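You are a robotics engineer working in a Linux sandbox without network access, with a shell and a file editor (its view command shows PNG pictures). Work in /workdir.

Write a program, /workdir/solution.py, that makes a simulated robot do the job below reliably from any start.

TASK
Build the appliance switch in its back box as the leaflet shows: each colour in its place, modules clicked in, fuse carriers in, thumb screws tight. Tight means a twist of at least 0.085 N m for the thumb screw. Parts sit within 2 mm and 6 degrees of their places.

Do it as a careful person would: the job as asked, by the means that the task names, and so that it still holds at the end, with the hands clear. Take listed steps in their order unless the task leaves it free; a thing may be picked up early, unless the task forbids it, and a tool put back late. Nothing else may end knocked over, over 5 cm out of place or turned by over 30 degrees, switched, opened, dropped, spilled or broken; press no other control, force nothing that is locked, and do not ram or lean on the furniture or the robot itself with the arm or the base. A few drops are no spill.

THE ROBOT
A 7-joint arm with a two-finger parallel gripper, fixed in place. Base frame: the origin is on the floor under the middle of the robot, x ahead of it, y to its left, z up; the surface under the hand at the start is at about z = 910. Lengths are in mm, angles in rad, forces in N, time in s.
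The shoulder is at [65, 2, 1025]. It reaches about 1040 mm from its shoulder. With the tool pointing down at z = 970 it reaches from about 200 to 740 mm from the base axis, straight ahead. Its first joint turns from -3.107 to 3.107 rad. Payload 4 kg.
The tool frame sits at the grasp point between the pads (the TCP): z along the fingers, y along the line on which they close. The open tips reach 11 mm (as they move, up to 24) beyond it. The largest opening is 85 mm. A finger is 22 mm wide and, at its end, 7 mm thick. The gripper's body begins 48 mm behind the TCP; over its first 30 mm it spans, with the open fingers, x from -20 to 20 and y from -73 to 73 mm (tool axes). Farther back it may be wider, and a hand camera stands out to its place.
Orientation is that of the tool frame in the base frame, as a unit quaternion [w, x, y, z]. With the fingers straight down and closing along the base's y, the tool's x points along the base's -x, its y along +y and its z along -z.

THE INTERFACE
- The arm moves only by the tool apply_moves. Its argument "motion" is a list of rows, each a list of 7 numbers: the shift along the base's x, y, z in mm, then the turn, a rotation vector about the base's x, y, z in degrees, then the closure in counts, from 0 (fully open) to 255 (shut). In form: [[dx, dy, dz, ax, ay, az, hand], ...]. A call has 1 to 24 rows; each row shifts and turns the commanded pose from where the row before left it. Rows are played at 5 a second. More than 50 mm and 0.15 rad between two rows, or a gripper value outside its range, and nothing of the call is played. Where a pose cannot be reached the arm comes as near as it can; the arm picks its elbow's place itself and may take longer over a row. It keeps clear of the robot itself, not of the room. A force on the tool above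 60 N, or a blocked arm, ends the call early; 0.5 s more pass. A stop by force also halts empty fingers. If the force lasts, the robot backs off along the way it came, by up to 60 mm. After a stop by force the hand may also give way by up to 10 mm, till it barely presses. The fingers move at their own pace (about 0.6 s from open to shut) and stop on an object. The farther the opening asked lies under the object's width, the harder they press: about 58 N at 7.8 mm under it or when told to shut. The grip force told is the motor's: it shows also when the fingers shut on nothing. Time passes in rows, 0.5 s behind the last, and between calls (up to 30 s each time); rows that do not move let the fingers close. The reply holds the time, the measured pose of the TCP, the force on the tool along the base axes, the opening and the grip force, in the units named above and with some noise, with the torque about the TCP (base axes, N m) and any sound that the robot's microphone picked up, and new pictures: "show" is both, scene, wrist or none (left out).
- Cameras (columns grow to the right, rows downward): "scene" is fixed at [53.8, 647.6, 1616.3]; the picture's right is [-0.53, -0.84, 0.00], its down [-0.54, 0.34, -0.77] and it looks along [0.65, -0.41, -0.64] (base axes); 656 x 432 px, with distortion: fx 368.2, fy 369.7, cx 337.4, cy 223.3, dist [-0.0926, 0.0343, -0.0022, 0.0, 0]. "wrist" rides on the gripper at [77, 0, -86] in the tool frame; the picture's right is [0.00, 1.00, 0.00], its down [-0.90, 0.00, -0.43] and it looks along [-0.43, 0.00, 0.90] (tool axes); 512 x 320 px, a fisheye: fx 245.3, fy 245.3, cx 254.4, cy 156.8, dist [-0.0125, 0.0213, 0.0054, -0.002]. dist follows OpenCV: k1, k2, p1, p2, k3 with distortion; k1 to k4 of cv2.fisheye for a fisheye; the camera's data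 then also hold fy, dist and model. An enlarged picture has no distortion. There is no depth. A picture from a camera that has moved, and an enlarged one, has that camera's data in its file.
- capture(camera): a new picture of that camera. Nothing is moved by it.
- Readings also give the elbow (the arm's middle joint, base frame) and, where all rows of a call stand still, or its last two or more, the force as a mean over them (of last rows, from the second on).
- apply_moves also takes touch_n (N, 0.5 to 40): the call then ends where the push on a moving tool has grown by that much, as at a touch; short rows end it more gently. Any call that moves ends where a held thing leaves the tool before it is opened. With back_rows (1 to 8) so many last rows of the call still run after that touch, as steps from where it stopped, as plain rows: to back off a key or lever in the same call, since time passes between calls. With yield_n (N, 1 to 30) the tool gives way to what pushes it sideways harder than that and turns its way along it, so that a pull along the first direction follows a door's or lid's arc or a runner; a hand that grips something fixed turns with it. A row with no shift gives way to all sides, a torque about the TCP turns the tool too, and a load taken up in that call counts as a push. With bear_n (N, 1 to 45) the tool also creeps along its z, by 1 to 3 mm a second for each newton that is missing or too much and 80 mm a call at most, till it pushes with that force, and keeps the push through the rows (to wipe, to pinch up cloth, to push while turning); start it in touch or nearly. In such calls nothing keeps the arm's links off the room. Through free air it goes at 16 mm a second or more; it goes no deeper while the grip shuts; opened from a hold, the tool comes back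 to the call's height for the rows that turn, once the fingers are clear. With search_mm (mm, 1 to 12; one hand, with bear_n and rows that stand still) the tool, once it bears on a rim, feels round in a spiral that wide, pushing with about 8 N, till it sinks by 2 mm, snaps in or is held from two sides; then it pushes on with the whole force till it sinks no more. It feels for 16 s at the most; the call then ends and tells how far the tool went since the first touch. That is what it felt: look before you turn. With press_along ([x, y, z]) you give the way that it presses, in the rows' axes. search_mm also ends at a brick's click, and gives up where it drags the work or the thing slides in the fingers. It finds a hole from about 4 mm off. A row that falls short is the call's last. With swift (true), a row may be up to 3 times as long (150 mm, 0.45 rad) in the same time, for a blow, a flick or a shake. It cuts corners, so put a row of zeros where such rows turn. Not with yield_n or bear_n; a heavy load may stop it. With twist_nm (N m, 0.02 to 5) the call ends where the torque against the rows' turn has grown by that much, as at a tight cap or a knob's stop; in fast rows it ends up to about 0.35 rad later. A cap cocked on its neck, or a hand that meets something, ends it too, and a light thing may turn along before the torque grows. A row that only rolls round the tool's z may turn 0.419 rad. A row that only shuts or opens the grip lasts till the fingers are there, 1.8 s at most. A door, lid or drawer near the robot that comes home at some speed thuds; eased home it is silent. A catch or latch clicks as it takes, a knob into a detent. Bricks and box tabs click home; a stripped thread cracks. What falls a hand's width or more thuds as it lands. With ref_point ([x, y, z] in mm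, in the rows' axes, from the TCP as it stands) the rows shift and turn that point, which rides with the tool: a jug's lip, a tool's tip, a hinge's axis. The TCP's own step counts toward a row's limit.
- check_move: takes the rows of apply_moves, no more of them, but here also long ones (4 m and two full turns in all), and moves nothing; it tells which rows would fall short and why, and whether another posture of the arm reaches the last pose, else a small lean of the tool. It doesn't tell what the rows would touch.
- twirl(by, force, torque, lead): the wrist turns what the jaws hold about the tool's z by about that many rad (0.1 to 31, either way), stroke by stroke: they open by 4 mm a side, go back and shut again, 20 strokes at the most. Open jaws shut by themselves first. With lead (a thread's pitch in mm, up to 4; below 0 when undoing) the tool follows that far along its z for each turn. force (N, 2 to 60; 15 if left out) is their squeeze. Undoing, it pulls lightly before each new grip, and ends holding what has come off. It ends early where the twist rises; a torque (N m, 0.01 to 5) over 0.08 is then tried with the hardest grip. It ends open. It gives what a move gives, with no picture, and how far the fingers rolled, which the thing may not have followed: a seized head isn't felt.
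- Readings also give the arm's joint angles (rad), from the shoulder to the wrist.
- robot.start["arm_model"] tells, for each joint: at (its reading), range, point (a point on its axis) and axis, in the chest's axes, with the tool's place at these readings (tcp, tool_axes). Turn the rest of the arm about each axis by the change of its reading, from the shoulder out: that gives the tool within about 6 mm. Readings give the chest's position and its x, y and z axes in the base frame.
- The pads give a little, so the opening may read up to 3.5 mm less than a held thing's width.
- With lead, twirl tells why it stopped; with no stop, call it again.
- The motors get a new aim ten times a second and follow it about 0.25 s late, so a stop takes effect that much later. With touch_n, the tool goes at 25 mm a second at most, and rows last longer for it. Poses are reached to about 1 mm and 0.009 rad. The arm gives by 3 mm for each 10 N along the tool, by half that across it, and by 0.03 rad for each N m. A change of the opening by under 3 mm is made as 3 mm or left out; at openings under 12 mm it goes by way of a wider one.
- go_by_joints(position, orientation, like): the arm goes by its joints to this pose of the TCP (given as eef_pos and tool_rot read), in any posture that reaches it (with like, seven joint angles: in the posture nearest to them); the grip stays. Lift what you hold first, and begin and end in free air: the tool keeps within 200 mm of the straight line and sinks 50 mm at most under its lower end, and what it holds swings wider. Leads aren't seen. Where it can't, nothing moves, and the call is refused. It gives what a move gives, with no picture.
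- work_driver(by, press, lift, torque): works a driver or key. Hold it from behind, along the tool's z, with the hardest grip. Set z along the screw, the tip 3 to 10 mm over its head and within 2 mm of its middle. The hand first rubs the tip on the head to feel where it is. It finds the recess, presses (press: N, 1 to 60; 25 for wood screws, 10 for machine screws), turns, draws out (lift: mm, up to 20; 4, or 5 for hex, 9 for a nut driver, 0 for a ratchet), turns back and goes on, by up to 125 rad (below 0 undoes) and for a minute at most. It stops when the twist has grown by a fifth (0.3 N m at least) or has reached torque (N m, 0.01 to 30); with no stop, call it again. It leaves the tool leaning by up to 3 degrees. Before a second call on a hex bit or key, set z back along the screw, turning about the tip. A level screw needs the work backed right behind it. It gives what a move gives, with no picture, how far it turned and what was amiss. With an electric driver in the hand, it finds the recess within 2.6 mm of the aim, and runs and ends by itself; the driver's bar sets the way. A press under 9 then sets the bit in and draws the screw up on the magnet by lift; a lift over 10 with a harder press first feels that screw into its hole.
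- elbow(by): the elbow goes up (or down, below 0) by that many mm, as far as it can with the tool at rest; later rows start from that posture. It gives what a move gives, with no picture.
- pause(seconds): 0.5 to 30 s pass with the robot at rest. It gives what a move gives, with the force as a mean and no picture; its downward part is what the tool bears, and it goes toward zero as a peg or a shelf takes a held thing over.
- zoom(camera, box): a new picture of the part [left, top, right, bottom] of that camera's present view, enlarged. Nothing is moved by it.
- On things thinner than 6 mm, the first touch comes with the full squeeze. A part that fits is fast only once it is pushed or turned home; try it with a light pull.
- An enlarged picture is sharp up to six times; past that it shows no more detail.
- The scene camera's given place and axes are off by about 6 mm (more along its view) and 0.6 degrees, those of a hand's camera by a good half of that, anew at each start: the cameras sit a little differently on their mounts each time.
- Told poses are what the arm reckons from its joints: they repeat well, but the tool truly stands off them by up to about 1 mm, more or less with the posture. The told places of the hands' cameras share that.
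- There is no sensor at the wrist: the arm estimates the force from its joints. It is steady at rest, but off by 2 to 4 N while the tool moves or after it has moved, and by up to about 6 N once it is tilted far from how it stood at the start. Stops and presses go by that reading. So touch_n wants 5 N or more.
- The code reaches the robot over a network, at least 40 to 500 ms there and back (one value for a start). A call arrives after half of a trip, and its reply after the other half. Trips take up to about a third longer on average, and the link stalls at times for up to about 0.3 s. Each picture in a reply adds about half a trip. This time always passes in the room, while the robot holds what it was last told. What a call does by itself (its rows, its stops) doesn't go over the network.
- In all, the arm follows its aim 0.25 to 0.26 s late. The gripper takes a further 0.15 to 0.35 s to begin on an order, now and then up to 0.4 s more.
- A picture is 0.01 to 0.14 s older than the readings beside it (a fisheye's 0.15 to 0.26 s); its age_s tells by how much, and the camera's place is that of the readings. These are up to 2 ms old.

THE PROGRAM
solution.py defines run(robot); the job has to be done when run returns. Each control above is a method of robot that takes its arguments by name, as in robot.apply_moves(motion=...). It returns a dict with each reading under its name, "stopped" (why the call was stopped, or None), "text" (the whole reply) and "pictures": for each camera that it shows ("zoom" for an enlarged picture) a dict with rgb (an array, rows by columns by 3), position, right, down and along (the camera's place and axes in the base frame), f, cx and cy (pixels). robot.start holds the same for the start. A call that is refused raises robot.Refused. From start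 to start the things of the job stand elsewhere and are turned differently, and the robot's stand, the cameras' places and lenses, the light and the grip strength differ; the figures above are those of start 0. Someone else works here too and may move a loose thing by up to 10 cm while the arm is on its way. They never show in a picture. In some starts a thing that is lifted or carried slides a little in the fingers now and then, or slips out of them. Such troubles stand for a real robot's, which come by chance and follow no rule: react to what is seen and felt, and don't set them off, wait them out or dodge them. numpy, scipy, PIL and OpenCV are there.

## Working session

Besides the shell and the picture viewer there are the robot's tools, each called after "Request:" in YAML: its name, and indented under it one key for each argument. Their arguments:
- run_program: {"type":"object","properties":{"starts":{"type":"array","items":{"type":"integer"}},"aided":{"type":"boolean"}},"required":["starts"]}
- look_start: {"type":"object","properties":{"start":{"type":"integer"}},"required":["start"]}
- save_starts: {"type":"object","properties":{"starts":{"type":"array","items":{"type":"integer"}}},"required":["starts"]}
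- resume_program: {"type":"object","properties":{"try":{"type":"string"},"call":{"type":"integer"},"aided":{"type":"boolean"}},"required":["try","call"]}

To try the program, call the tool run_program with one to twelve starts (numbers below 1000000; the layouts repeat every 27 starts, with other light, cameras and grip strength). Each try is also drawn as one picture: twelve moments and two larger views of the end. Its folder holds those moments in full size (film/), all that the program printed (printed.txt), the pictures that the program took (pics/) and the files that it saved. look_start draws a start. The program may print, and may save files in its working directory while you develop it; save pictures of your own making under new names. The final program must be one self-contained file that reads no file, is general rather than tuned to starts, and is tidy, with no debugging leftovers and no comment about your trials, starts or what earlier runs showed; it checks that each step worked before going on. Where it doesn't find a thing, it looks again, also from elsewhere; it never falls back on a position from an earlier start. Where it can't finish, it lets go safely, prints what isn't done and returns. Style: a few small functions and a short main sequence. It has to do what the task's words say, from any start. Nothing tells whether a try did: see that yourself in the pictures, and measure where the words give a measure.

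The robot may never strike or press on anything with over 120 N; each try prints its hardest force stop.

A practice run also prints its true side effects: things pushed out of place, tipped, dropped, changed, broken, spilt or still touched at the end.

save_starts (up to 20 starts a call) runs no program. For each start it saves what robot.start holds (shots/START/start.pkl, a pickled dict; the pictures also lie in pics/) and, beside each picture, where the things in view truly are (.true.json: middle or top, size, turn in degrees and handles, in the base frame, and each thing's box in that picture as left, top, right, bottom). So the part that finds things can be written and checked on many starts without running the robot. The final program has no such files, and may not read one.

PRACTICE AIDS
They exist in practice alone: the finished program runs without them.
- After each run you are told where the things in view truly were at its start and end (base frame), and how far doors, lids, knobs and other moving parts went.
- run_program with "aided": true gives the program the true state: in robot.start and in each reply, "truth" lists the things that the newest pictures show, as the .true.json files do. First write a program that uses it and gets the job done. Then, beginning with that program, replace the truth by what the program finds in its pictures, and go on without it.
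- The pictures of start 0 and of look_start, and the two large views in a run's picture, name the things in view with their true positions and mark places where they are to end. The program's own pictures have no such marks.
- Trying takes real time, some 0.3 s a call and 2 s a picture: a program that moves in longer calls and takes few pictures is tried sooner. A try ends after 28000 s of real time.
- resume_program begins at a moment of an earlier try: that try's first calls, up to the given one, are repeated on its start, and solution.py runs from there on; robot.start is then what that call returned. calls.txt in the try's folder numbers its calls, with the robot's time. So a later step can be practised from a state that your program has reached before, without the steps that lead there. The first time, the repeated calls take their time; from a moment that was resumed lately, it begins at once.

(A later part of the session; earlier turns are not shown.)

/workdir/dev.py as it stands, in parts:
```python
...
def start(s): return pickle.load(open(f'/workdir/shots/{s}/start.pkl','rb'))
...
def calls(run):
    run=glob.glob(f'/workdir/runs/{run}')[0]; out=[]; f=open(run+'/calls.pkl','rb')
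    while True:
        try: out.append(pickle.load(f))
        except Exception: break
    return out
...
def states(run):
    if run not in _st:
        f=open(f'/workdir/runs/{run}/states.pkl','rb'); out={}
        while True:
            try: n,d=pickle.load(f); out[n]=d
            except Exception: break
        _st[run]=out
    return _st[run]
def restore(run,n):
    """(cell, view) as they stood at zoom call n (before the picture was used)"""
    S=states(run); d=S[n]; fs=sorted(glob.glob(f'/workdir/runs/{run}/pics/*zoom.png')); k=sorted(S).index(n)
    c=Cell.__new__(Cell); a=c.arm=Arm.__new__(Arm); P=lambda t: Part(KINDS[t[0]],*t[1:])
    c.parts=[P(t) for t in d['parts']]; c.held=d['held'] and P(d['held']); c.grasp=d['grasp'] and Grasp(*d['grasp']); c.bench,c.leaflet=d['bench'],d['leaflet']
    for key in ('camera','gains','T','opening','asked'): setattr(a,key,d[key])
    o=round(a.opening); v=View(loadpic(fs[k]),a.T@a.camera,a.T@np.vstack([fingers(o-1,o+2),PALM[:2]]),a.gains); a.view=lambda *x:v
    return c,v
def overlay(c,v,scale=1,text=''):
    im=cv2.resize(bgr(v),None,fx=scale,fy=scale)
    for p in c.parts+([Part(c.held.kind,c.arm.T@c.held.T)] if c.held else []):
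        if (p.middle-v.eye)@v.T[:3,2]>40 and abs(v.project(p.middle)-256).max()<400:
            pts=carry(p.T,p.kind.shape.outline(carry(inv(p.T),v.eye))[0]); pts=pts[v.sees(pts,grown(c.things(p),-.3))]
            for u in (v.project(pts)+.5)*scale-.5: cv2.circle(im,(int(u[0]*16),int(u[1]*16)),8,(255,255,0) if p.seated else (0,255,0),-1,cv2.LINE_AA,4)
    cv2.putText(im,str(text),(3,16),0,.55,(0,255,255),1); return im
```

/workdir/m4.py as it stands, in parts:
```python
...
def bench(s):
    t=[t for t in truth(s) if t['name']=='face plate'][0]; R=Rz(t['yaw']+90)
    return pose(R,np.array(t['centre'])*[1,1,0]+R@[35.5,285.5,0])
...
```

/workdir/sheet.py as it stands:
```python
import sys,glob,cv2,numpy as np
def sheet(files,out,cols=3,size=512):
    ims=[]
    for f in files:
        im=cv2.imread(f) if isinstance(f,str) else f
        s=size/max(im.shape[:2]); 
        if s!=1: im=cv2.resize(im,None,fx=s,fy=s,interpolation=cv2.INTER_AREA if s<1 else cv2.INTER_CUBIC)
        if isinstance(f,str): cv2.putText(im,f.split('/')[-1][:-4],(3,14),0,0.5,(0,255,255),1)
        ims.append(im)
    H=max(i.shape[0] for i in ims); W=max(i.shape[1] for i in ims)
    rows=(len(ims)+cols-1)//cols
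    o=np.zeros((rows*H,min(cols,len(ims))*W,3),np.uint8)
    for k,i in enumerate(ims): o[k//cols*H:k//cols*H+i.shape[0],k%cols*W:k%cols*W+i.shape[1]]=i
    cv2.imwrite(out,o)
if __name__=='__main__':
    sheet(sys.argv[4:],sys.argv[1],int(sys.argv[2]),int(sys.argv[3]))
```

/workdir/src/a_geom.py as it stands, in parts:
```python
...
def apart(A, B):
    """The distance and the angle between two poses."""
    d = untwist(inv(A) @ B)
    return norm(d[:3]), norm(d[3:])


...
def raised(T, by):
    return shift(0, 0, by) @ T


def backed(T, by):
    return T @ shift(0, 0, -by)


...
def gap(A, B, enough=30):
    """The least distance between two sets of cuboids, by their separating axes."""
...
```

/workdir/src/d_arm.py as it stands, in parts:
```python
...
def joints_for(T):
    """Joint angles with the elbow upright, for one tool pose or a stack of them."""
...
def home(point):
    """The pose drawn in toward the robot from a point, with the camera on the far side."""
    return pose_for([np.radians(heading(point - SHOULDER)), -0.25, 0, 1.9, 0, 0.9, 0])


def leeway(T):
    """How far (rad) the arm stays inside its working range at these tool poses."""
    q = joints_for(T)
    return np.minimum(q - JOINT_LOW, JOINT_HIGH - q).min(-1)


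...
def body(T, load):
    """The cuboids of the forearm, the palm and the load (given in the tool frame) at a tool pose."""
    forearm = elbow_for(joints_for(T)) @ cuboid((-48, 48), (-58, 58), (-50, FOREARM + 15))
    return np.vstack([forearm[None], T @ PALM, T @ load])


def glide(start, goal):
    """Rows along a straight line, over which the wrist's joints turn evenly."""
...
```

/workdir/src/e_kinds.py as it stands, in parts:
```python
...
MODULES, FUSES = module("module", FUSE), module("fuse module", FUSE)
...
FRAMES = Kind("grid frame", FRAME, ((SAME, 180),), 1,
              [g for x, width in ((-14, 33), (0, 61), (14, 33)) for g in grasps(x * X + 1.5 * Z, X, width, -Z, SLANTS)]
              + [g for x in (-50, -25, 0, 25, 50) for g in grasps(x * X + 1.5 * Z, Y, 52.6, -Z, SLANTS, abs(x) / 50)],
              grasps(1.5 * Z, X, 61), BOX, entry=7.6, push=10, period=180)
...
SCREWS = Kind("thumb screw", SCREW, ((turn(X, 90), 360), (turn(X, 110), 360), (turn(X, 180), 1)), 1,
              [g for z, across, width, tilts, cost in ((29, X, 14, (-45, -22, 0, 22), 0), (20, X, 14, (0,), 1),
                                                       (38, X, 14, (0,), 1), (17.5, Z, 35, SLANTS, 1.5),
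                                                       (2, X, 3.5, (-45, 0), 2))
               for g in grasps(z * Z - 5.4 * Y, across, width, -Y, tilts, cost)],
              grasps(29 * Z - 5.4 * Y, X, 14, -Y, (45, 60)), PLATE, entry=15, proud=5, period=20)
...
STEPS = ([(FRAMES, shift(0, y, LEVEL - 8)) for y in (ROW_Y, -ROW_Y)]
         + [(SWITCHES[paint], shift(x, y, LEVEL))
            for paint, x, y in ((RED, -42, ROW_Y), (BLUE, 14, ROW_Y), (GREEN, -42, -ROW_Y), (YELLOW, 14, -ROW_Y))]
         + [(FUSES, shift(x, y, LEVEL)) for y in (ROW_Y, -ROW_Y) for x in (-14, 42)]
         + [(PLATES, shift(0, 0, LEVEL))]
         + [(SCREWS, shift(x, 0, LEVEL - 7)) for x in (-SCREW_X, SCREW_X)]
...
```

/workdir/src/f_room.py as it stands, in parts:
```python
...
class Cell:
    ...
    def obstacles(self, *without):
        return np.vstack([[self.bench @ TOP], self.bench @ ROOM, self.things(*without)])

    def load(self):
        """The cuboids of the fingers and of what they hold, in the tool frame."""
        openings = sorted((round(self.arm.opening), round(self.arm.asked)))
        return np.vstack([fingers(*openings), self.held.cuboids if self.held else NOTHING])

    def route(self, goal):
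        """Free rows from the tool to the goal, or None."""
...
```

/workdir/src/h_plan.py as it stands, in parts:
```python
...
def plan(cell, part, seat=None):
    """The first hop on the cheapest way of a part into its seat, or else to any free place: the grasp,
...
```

View /workdir/runs/016_start2/film.png

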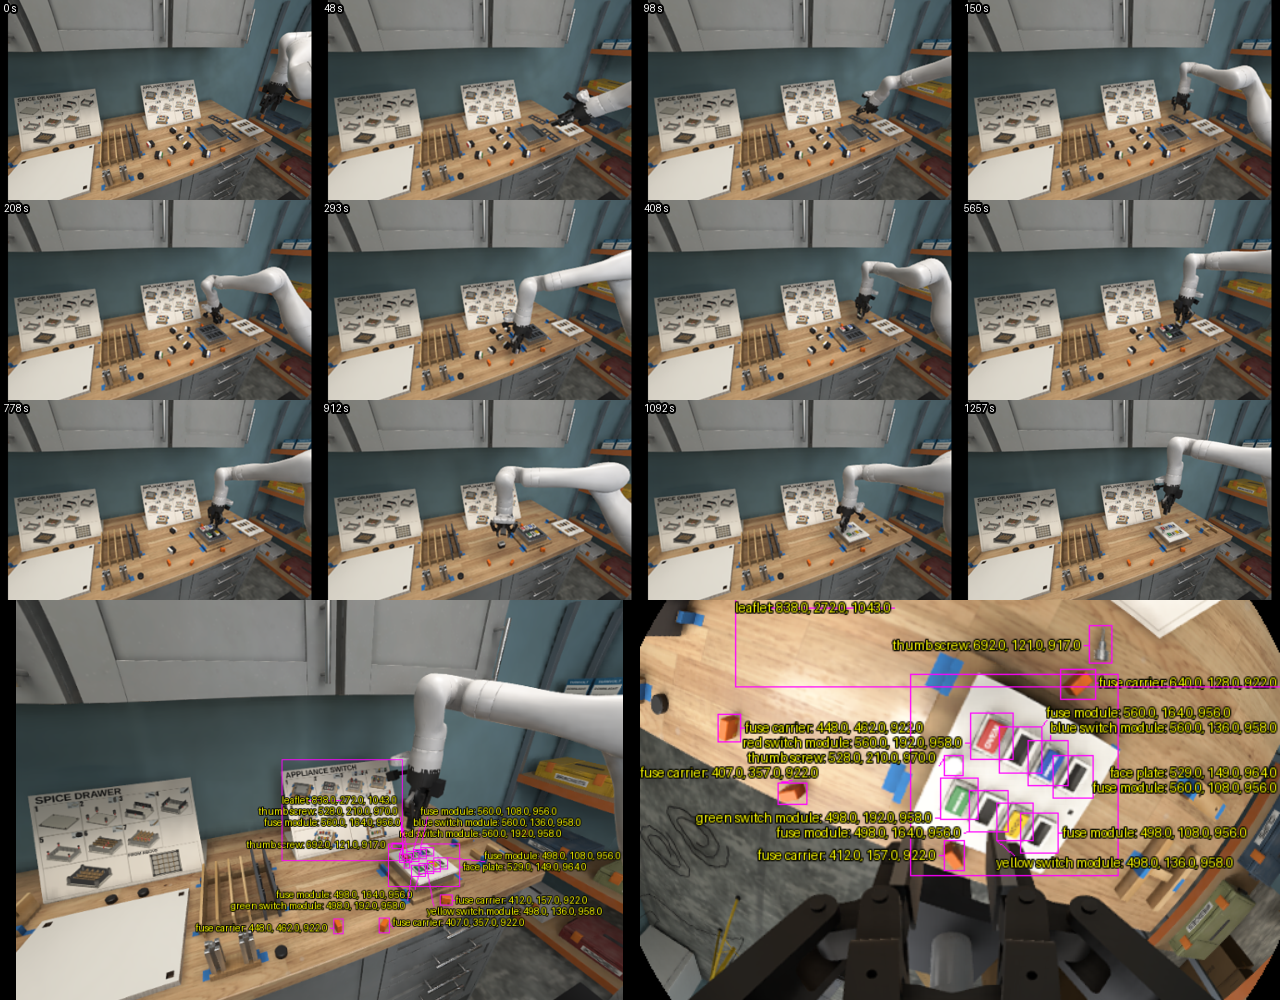

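```bash
cd /workdir; grep -v "\]    \." runs/016_start2/log.txt | grep -v -E "seen|  new" | cut -c1-170 | tail -n +151; echo; awk -F'[][ ]' '$2>=240 && $2<=250' runs/016_start2/log.txt | cut -c1-250;  awk -F'[][ ]' '$2>=279 && $2<=296' runs/016_start2/log.txt | cut -c1-250; grep -c snap runs/016_start2/log.txt; grep -o "heard: .*" runs/016_start2/log.txt | sort | uniq -c
```

```text
[491 935s] in hand [-0.29 -0.07  0.31  0.08 -0.24 -0.08] 0.82
[491 935s] host [ 0.06  0.8   0.2   0.    0.04 -0.04] 0.85
[493 938s] touch 12.4 [  0.01  -0.48 -12.4   -0.     0.04   0.31]
[494 939s] bore 7.4
[495 942s] pushed -0.8 [ 0.27 -0.4   0.8   0.48 -0.29  0.15]
[499 947s] seated fuse module [-0.12  1.22 -0.16 -0.12  0.22 -0.14] 0.94
[499 947s] plan face plate [(0, 2, 3.2), (1, 2, 6.0)] 4
[507 959s] take face plate 33.4 left 0.87 [-0.17 -0.76  0.39 -0.29  0.02 -0.05]
[511 966s] in hand [ 0.56 -0.08  0.01  0.13  0.53 -0.1 ] 0.77
[511 966s] host [ 0.05 -0.24  0.19  0.04  0.01  0.03] 0.71
[514 969s] touch 10.82 [  0.47  -0.06 -10.82   0.     0.03   0.22]
[518 974s] seated face plate [-0.18 -0.78 10.86 -0.23  0.02 -0.33] 0.8
[518 974s] plan thumb screw [(0, 6, 1.7), (56, 6, 1.3), (56, 0, 1.5), (7, 0, 2.4)] 112
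[518 974s] TROUBLE there is no free way
[519 976s] plan thumb screw [(0, 6, 1.7), (56, 6, 1.3), (56, 0, 1.5), (7, 0, 2.4)] 112
[519 976s] TROUBLE there is no free way
[520 977s] plan thumb screw [(0, 9, 1.9), (68, 9, 1.2), (68, 0, 1.5), (7, 0, 2.4)] 156
[528 988s] take thumb screw 14 left 0.59 [-0.06 -0.09  0.58  0.35  0.14 -0.1 ]
[532 998s] put down thumb screw 0.14 [-255.15  -68.76    7.07   52.35   90.76   90.76]
[534 1001s] plan thumb screw [(0, 0, 1.5), (7, 0, 2.4)] 15
[543 1015s] take thumb screw 14 left 0.62 [-0.52 -0.1   0.31  0.08 -0.11 -0.08]
[547 1022s] in hand [ 0.84 -0.01  0.48  0.01  0.54 -0.01] 0.58
[547 1022s] host [-1.68 -0.33 -0.02  0.07  0.04  0.07] 0.19
[553 1029s] touch 3.74 [-2.05  0.2  -3.26  0.04 -0.14  0.13]
[558 1037s] screw stands [ 0.27 -0.41  4.44 -0.49  0.82  0.  ] 0.68
[565 1092s] twirled 0 -1.59
[566 1151s] twirled 0 -3.29
[567 1209s] twirled 0 -4.99
[568 1230s] twirled 1 -4.39
[569 1242s] twirled 2 -4.29
[573 1245s] seated thumb screw [-0.03  0.11 -0.   -0.04 -0.12  0.  ] 0.71
[573 1245s] plan thumb screw [(0, 6, 1.7), (56, 6, 1.3), (56, 0, 1.5), (15, 0, 2.4)] 117
[573 1245s] TROUBLE there is no free way
[574 1247s] plan thumb screw [(0, 6, 1.7), (56, 6, 1.3), (56, 0, 1.5), (15, 0, 2.4)] 117
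[574 1247s] TROUBLE there is no free way
[575 1248s] plan thumb screw [(0, 6, 1.7), (56, 6, 1.3), (56, 0, 1.5), (15, 0, 2.4)] 117
[575 1248s] TROUBLE there is no free way
[576 1250s] plan thumb screw [(0, 6, 1.7), (56, 6, 1.3), (56, 0, 1.5), (15, 0, 2.4)] 117
[576 1250s] TROUBLE there is no free way
[577 1251s] plan thumb screw [(0, 6, 1.7), (56, 6, 1.3), (56, 0, 1.5), (15, 0, 2.4)] 117
[577 1251s] TROUBLE there is no free way
[578 1252s] plan thumb screw [(0, 6, 1.7), (56, 6, 1.3), (56, 0, 1.5), (15, 0, 2.4)] 117
[578 1252s] TROUBLE there is no free way
[579 1254s] plan thumb screw [(0, 6, 1.7), (56, 6, 1.3), (56, 0, 1.5), (15, 0, 2.4)] 117
[579 1254s] TROUBLE there is no free way
[580 1255s] plan thumb screw [(0, 6, 1.7), (56, 6, 1.3), (56, 0, 1.5), (15, 0, 2.4)] 117
[580 1255s] TROUBLE there is no free way
[581 1257s] end, cpu 104.32

[240 460s]    . ('apply_moves', {}, 1) [472.7, 337.7, 966.9] F [-0.5, -1.5, 2.1] op 55.4 q3 -0.3 
[241 461s]    . ('apply_moves', {}, 1) [472.7, 337.4, 965.8] F [-0.9, -1.5, 1.3] op 55.4 q3 -0.3 
[242 462s]    . ('apply_moves', {}, 1) [471.6, 338.3, 967.0] F [-0.7, -1.1, 1.6] op 55.4 q3 -0.3 
[243 464s]    . ('apply_moves', {'touch_n': 7}, 2) [483.8, 317.2, 938.7] F [-2.0, -1.6, 2.3] op 55.4 q3 -0.29 
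[243 464s] take yellow switch 42 left 1.41 [-0.29 -0.39  1.32  0.11 -0.09  0.  ]
[244 466s]    . ('apply_moves', {}, 1) [483.7, 317.5, 938.9] F [-2.1, -1.6, 2.3] op 41.9 q3 -0.29 
[245 468s]    . ('apply_moves', {}, 5) [483.9, 318.3, 985.4] F [-1.0, -2.6, 1.0] op 41.9 q3 -0.29 
[246 469s]    . ('apply_moves', {}, 24) [482.2, 318.7, 1010.2] F [-1.1, -1.1, 0.2] op 33.3 q3 -0.22 
[246 469s] TROUBLE the move was stopped: stopped in row 5: the held thing left the tool; the commanded pose is now the measured one
[247 471s]    . ('apply_moves', {}, 4) [481.9, 318.7, 1060.5] F [-0.6, -2.5, 0.5] op 32.7 q3 -0.21 
[248 475s]    . ('apply_moves', {}, 15) [456.1, 304.2, 1139.0] F [0.6, -1.3, -0.1] op 85.1 q3 -0.21 
[249 475s]   seen fuse carrier [  -7.  -115.5   11.7] up [0. 0. 1.] m 0.75 s 0.63  | fuse c err [ 0.6 -0.5  0.3]
[249 475s]   seen fuse module [-92.4 116.4  12.2] up [1.  0.  0.1] m 0.65 s 0.70 (0.0, 192) | fuse m err [-0.4 -0.2 -0.2]
[249 475s]   seen fuse module [-175.4   67.4   12.4] up [ 1.  -0.   0.1] m 0.64 s 0.74 (0.0, 192) | fuse m err [-0.3 -0.2 -0. ]
[249 475s]   seen fuse module [-186.5  140.1   12.1] up [ 1.  -0.   0.1] m 0.60 s 0.55 (0.0, 186) | fuse m err [-0.6 -0.2 -0.3]
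[249 475s]   seen fuse carrier [-207.4 -122.    11.6] up [-0.  0.  1.] m 0.63 s 0.65  | fuse c err [-0.7 -0.   0.2]
[249 475s]   seen fuse carrier [-311.8  -80.1   11.8] up [ 0. -0.  1.] m 0.67 s 0.73  | fuse c err [ 0.4 -0.6  0.4]
[249 475s]   seen fuse module [-264.8  -10.9   12.3] up [1.  0.  0.1] m 0.64 s 0.60 (0.0, 120) | fuse m err [-0.5 -0.8 -0.1]
[249 475s]   new yellow switch [-170.2  -52.6   12.4] up [1.  0.  0.1] m 0.60 s 0.75 (0.9, 192) | yellow err [ 0.7 -0.3  0. ]
[249 475s] plan yellow switch [(0, 30, 1.5), (19, 30, 1.5), (19, 1, 1.2), (1, 1, 2.3)] 187
[250 481s]    . ('apply_moves', {}, 17) [435.4, 349.5, 984.2] F [-1.4, -1.6, 1.8] op 55.1 q3 -0.36 
[279 535s]    . ('apply_moves', {}, 1) [487.9, 309.3, 959.1] F [-0.1, -0.3, 0.9] op 32.0 q3 -0.55 
[280 537s]    . ('apply_moves', {}, 5) [489.1, 309.2, 1004.7] F [0.1, -0.8, 0.6] op 32.0 q3 -0.56 
[281 543s]    . ('apply_moves', {}, 24) [493.2, 197.1, 1050.4] F [0.2, -1.7, 0.5] op 32.0 q3 0.07 
[282 547s]    . ('apply_moves', {}, 16) [495.2, 135.8, 1028.4] F [0.6, -0.8, 0.1] op 32.0 q3 0.45 
[283 547s] in hand [1.48 0.6  0.54 0.19 4.2  0.08] 0.47
[283 547s] host [-0.12  0.71 -0.08  0.    0.01 -0.01] 0.84
[284 548s]    . ('apply_moves', {}, 1) [499.5, 134.3, 1014.5] F [-1.8, -1.6, 2.5] op 32.0 q3 0.44 
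[285 549s]    . ('apply_moves', {}, 1) [499.0, 134.3, 1014.2] F [0.0, -2.0, 4.8] op 32.0 q3 0.44 
[286 550s]    . ('apply_moves', {}, 1) [498.9, 134.2, 1014.0] F [-0.1, -1.7, 6.9] op 32.0 q3 0.43 
[287 550s]    . ('apply_moves', {}, 1) [498.9, 134.4, 1014.0] F [-0.3, -1.8, 10.3] op 32.0 q3 0.43 
[288 551s]    . ('apply_moves', {}, 1) [499.0, 135.0, 1014.0] F [-0.7, -1.6, 11.8] op 32.0 q3 0.43 
[289 552s]    . ('apply_moves', {'touch_n': 6}, 2) [498.3, 135.2, 1014.2] F [-0.4, -0.4, 0.9] op 32.0 q3 0.43 
[289 552s] touch 26.88 [ -2.79   0.34 -26.74  -0.07   0.39  -0.22]
[290 554s]    . ('apply_moves', {'bear_n': 12, 'press_along': [0, 0, -1]}, 5) [498.2, 135.0, 1014.1] F [-1.4, -1.6, 11.9] op 32.0 q3 0.43 
[290 554s] bore 26.78
[291 559s]    . ('apply_moves', {'bear_n': 10, 'press_along': [0, 0, -1], 'search_mm': 4}, 8) [498.3, 131.4, 1006.3] F [0.3, -1.2, -0.2] op 32.0 q3 0.43 the tool went since the first touch: [-0.1, -3.5, -7.7]
[291 559s] searched 18.98 [  1.58   0.31 -19.14  -0.46   0.96   0.04]
[292 562s]    . ('apply_moves', {'bear_n': 40, 'press_along': [0, 0, -1]}, 12) [498.4, 133.2, 990.4] F [-7.1, -0.4, 38.4] op 32.0 q3 0.43 heard: snap
[292 562s] pushed 3.08 [ 0.95  0.16 -3.15  0.26  0.23 -0.07]
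[293 563s]    . ('apply_moves', {'bear_n': 2, 'press_along': [0, 0, -1]}, 5) [498.5, 133.3, 990.4] F [1.3, 1.8, 1.7] op 32.0 q3 0.43 
[293 563s] TROUBLE the yellow switch does not go in
[294 565s]    . ('apply_moves', {}, 5) [497.9, 131.1, 1060.5] F [-0.5, -1.0, -0.6] op 32.0 q3 0.44 heard: pop
[295 569s]    . ('apply_moves', {}, 16) [469.3, 311.0, 988.9] F [-0.5, -1.2, 0.5] op 32.0 q3 0.04 
[296 571s]    . ('apply_moves', {'touch_n': 6}, 2) [469.8, 310.2, 962.5] F [0.3, -0.1, 2.6] op 32.0 q3 0.04 
[296 571s] put down yellow switch 2.6 [-160.    -60.     22.     -0.      0.     90.05]
9
      1 heard: pop
      9 heard: snap
```

```bash
cd /workdir; cat > /tmp/a.py <<'E'
from dev import *
R='016_start2'; S=sorted(states(R)); print(S)
ims=[overlay(*restore(R,n),1,n) for n in (59,132,251,283,308,320,350,447)if n in S]
sheet(ims,'v/a.png',4,480)
E
python3 /tmp/a.py
```

```text
[5, 7, 9, 11, 13, 15, 17, 19, 21, 23, 25, 27, 29, 31, 33, 35, 37, 39, 41, 43, 45, 47, 49, 59, 68, 71, 81, 93, 95, 109, 124, 132, 140, 143, 154, 166, 177, 185, 187, 202, 213, 221, 223, 237, 249, 251, 255, 257, 272, 283, 300, 308, 320, 325, 341, 350, 361, 365, 378, 390, 397, 409, 412, 427, 435, 447, 450, 464, 480, 491, 499, 501, 511, 518, 522, 537, 547, 558, 573]
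```

View /workdir/v/a.png

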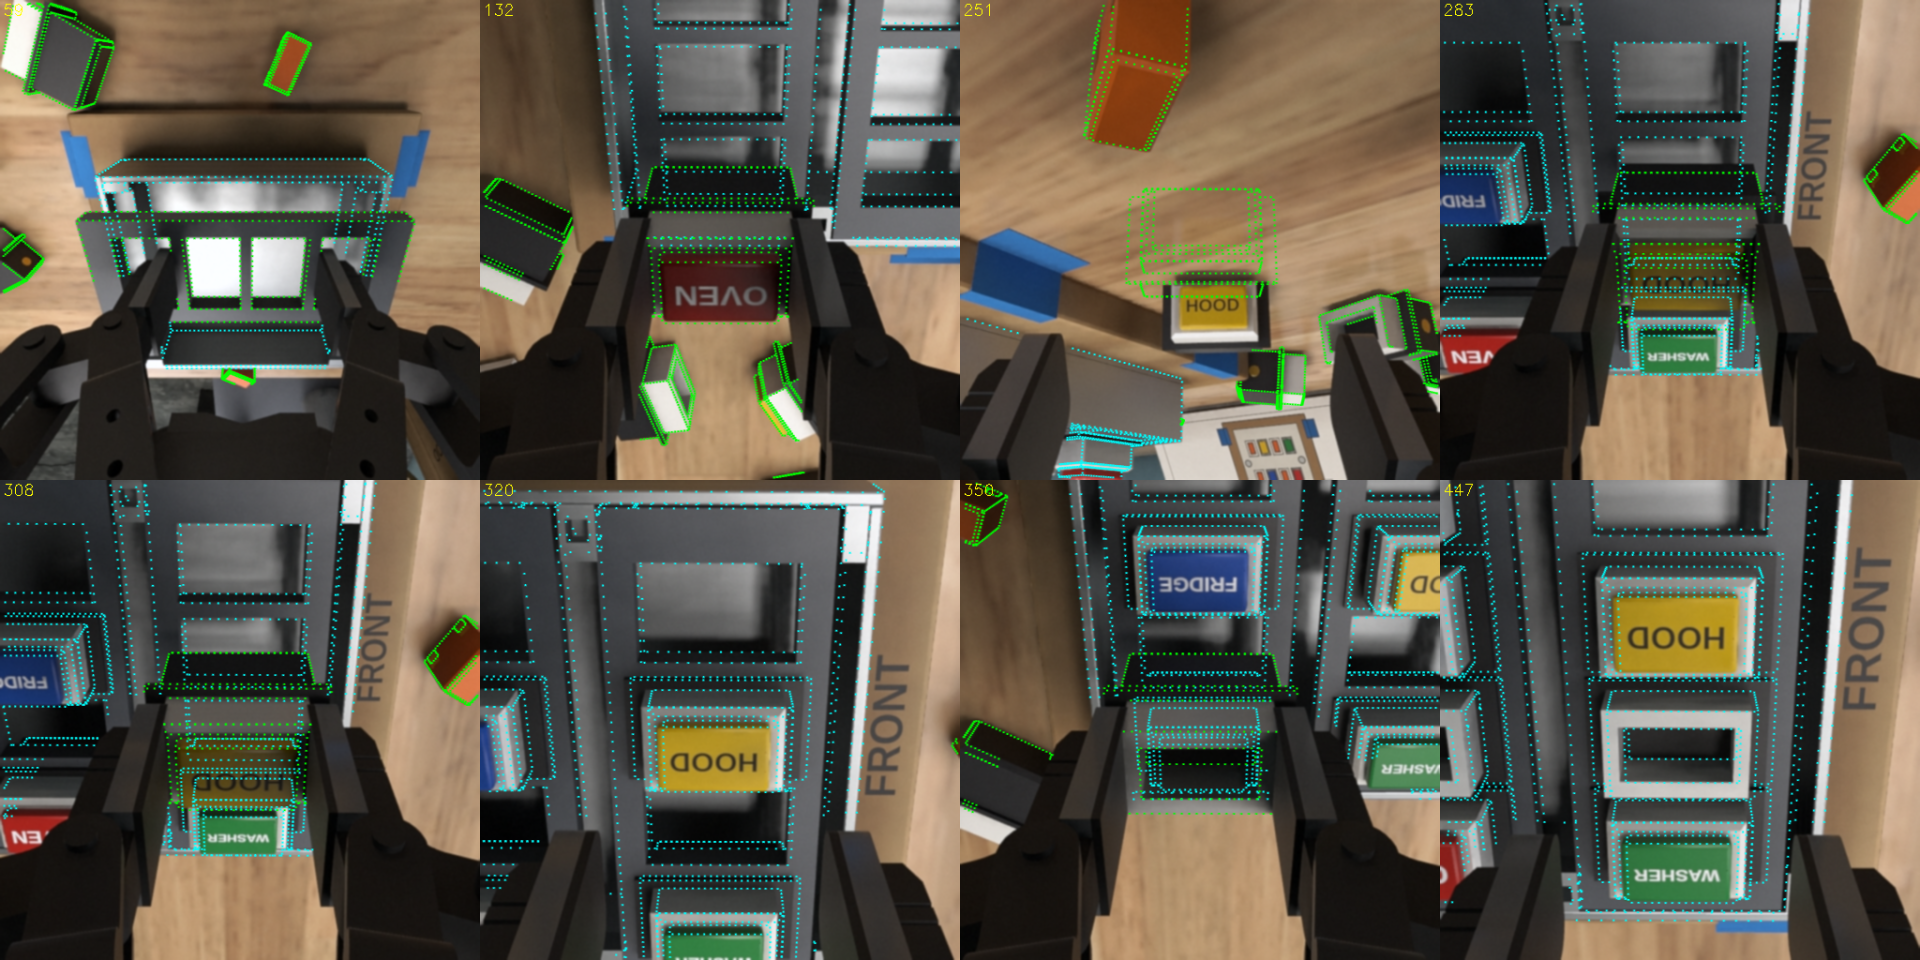

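```bash
cd /workdir; cat > /tmp/a.py <<'E'
from dev import *
R='016_start2'
ims=[overlay(*restore(R,n),1,n) for n in (501,511,518,522,537,547,558,573)]
sheet(ims,'v/a.png',4,480)
for n,name,kw,r in calls(R):
    if name=='zoom' and n>505: print(n,[(t['centre'],t['tilt']) for t in r['truth'] if 'plate' in t['name']])
for n,kind,k in ((68,FRAMES,1),(320,FUSES,6),(573,SCREWS,12)):
    c,v=restore(R,n); seat=c.bench@STEPS[k][1]; part=min((p for p in c.loose if p.kind is kind),key=lambda p:norm(p.middle-seat[:3,3]))
    g,T,last=plan(c,part,seat); goal=backed(part.T@g.T,60); c.arm.asked=g.width+13; start=c.arm.T; load=c.load(); O=c.obstacles()
    print(n,joints_for(start),joints_for(goal),[gap(body(T,load),O) for T in (start,goal)],bool(c.route(goal)))
    for vias in ([], [home(goal[:3, 3])], [home(start[:3, 3]), home(goal[:3, 3])]):
      for height in (0,140):
        over = [raised(T, max(0, c.bench[2, 3] + height - T[2, 3])) for T in (start, goal)]
        corners = [start, over[0], *vias, over[1], goal]
        rows=[T for a, b in zip(corners, corners[1:]) if max(apart(a, b)) > 0.01 for T in glide(a,b)]
        G=[(round(float(gap(b[None],o[None])),1),i,j,k) for k,T in enumerate(rows) for i,b in enumerate(body(T,load)) for j,o in enumerate(O[:11])]
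        print('  ',len(vias),height,len(rows),leeway(np.array(rows)).min().round(2),min(G),min(gap(body(T,load),O) for T in rows))
E
python3 /tmp/a.py; awk -F'[][ ]' '$2>=512 && $2<=518' runs/016_start2/log.txt | cut -c1-200
```

```text
511 [([528.0, 150.0, 1001.0], 1)]
518 [([527.0, 150.0, 975.0], 0)]
522 [([527.0, 150.0, 975.0], 0)]
537 [([527.0, 150.0, 975.0], 0)]
547 [([527.0, 150.0, 975.0], 0)]
558 [([529.0, 149.0, 964.0], 0)]
573 [([529.0, 149.0, 964.0], 0)]
68 [ 0.29  0.52  0.    1.2   0.01  1.42 -0.3 ] [-0.07  0.8  -0.    0.83 -0.    1.52 -1.23] [30, 30] False
   0 0 10 0.46 (23.9, 3, 2, 1) 23.94318897964041
   0 140 13 0.26 (-2.1, 3, 2, 4) -2.0867502260144875
   1 0 16 0.4 (20.3, 3, 2, 13) 20.341600396450644
   1 140 18 0.26 (-15.3, 3, 2, 14) -15.255948542610895
   2 0 18 0.39 (20.3, 3, 2, 15) 20.341600396450644
   2 140 21 0.26 (-15.3, 3, 2, 17) -15.255948542610895
320 [ 0.3   0.37  0.    1.4   0.    1.37 -1.87] [ 0.36  0.77  0.    0.87 -0.06  1.42 -2.46] [30, 30] False
   0 0 4 0.34 (30.0, 0, 0, 0) 14.36680898182292
   0 140 7 0.33 (-5.4, 3, 2, 4) -5.372418681081683
   1 0 33 0.34 (27.8, 3, 2, 30) 23.018103009784433
   1 140 36 0.33 (-12.3, 3, 2, 32) -12.32604590067956
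   2 0 33 0.34 (27.8, 3, 2, 30) 23.018103009784433
   2 140 36 0.33 (-12.3, 3, 2, 32) -12.32604590067956
573 [0.43 0.47 0.   1.18 0.01 1.46 0.01] [0.19 0.9  0.   0.59 0.01 1.68 0.26] [30, 30] False
   0 0 5 0.29 (9.0, 3, 2, 1) 8.979997723949168
   0 140 6 0.02 (-9.3, 3, 2, 1) -9.32568353091466
   1 0 12 0.29 (23.4, 3, 2, 10) 23.381288251350384
   1 140 13 0.02 (-22.3, 3, 2, 9) -22.34135432744324
   2 0 13 0.29 (23.4, 3, 2, 11) 23.381288251350384
   2 140 14 0.02 (-22.3, 3, 2, 10) -22.34135432744324
[512 967s]    . ('apply_moves', {}, 1) [559.4, 135.1, 1007.4] F [0.0, -1.9, -0.9] op 32.7 q3 0.21 
[513 968s]    . ('apply_moves', {}, 1) [558.3, 135.3, 1007.0] F [0.2, -1.5, -0.9] op 32.7 q3 0.21 
[514 969s]    . ('apply_moves', {'touch_n': 6}, 2) [559.1, 135.4, 997.5] F [-0.3, -1.8, 0.2] op 32.7 q3 0.2 
[514 969s] touch 10.82 [  0.47  -0.06 -10.82   0.     0.03   0.22]
[515 971s]    . ('apply_moves', {'bear_n': 2, 'press_along': [0, 0, -1]}, 5) [558.1, 135.7, 997.6] F [0.9, -1.7, 0.3] op 32.7 q3 0.2 
[516 972s]    . ('apply_moves', {}, 1) [557.9, 135.9, 996.7] F [0.7, -1.0, 1.4] op 38.0 q3 0.2 
[517 974s]    . ('apply_moves', {}, 4) [559.1, 135.2, 1056.9] F [-0.9, -1.3, -1.0] op 38.0 q3 0.21 
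[518 974s] seated face plate [-0.18 -0.78 10.86 -0.23  0.02 -0.33] 0.8
[518 974s] plan thumb screw [(0, 6, 1.7), (56, 6, 1.3), (56, 0, 1.5), (7, 0, 2.4)] 112
[518 974s] TROUBLE there is no free way
```

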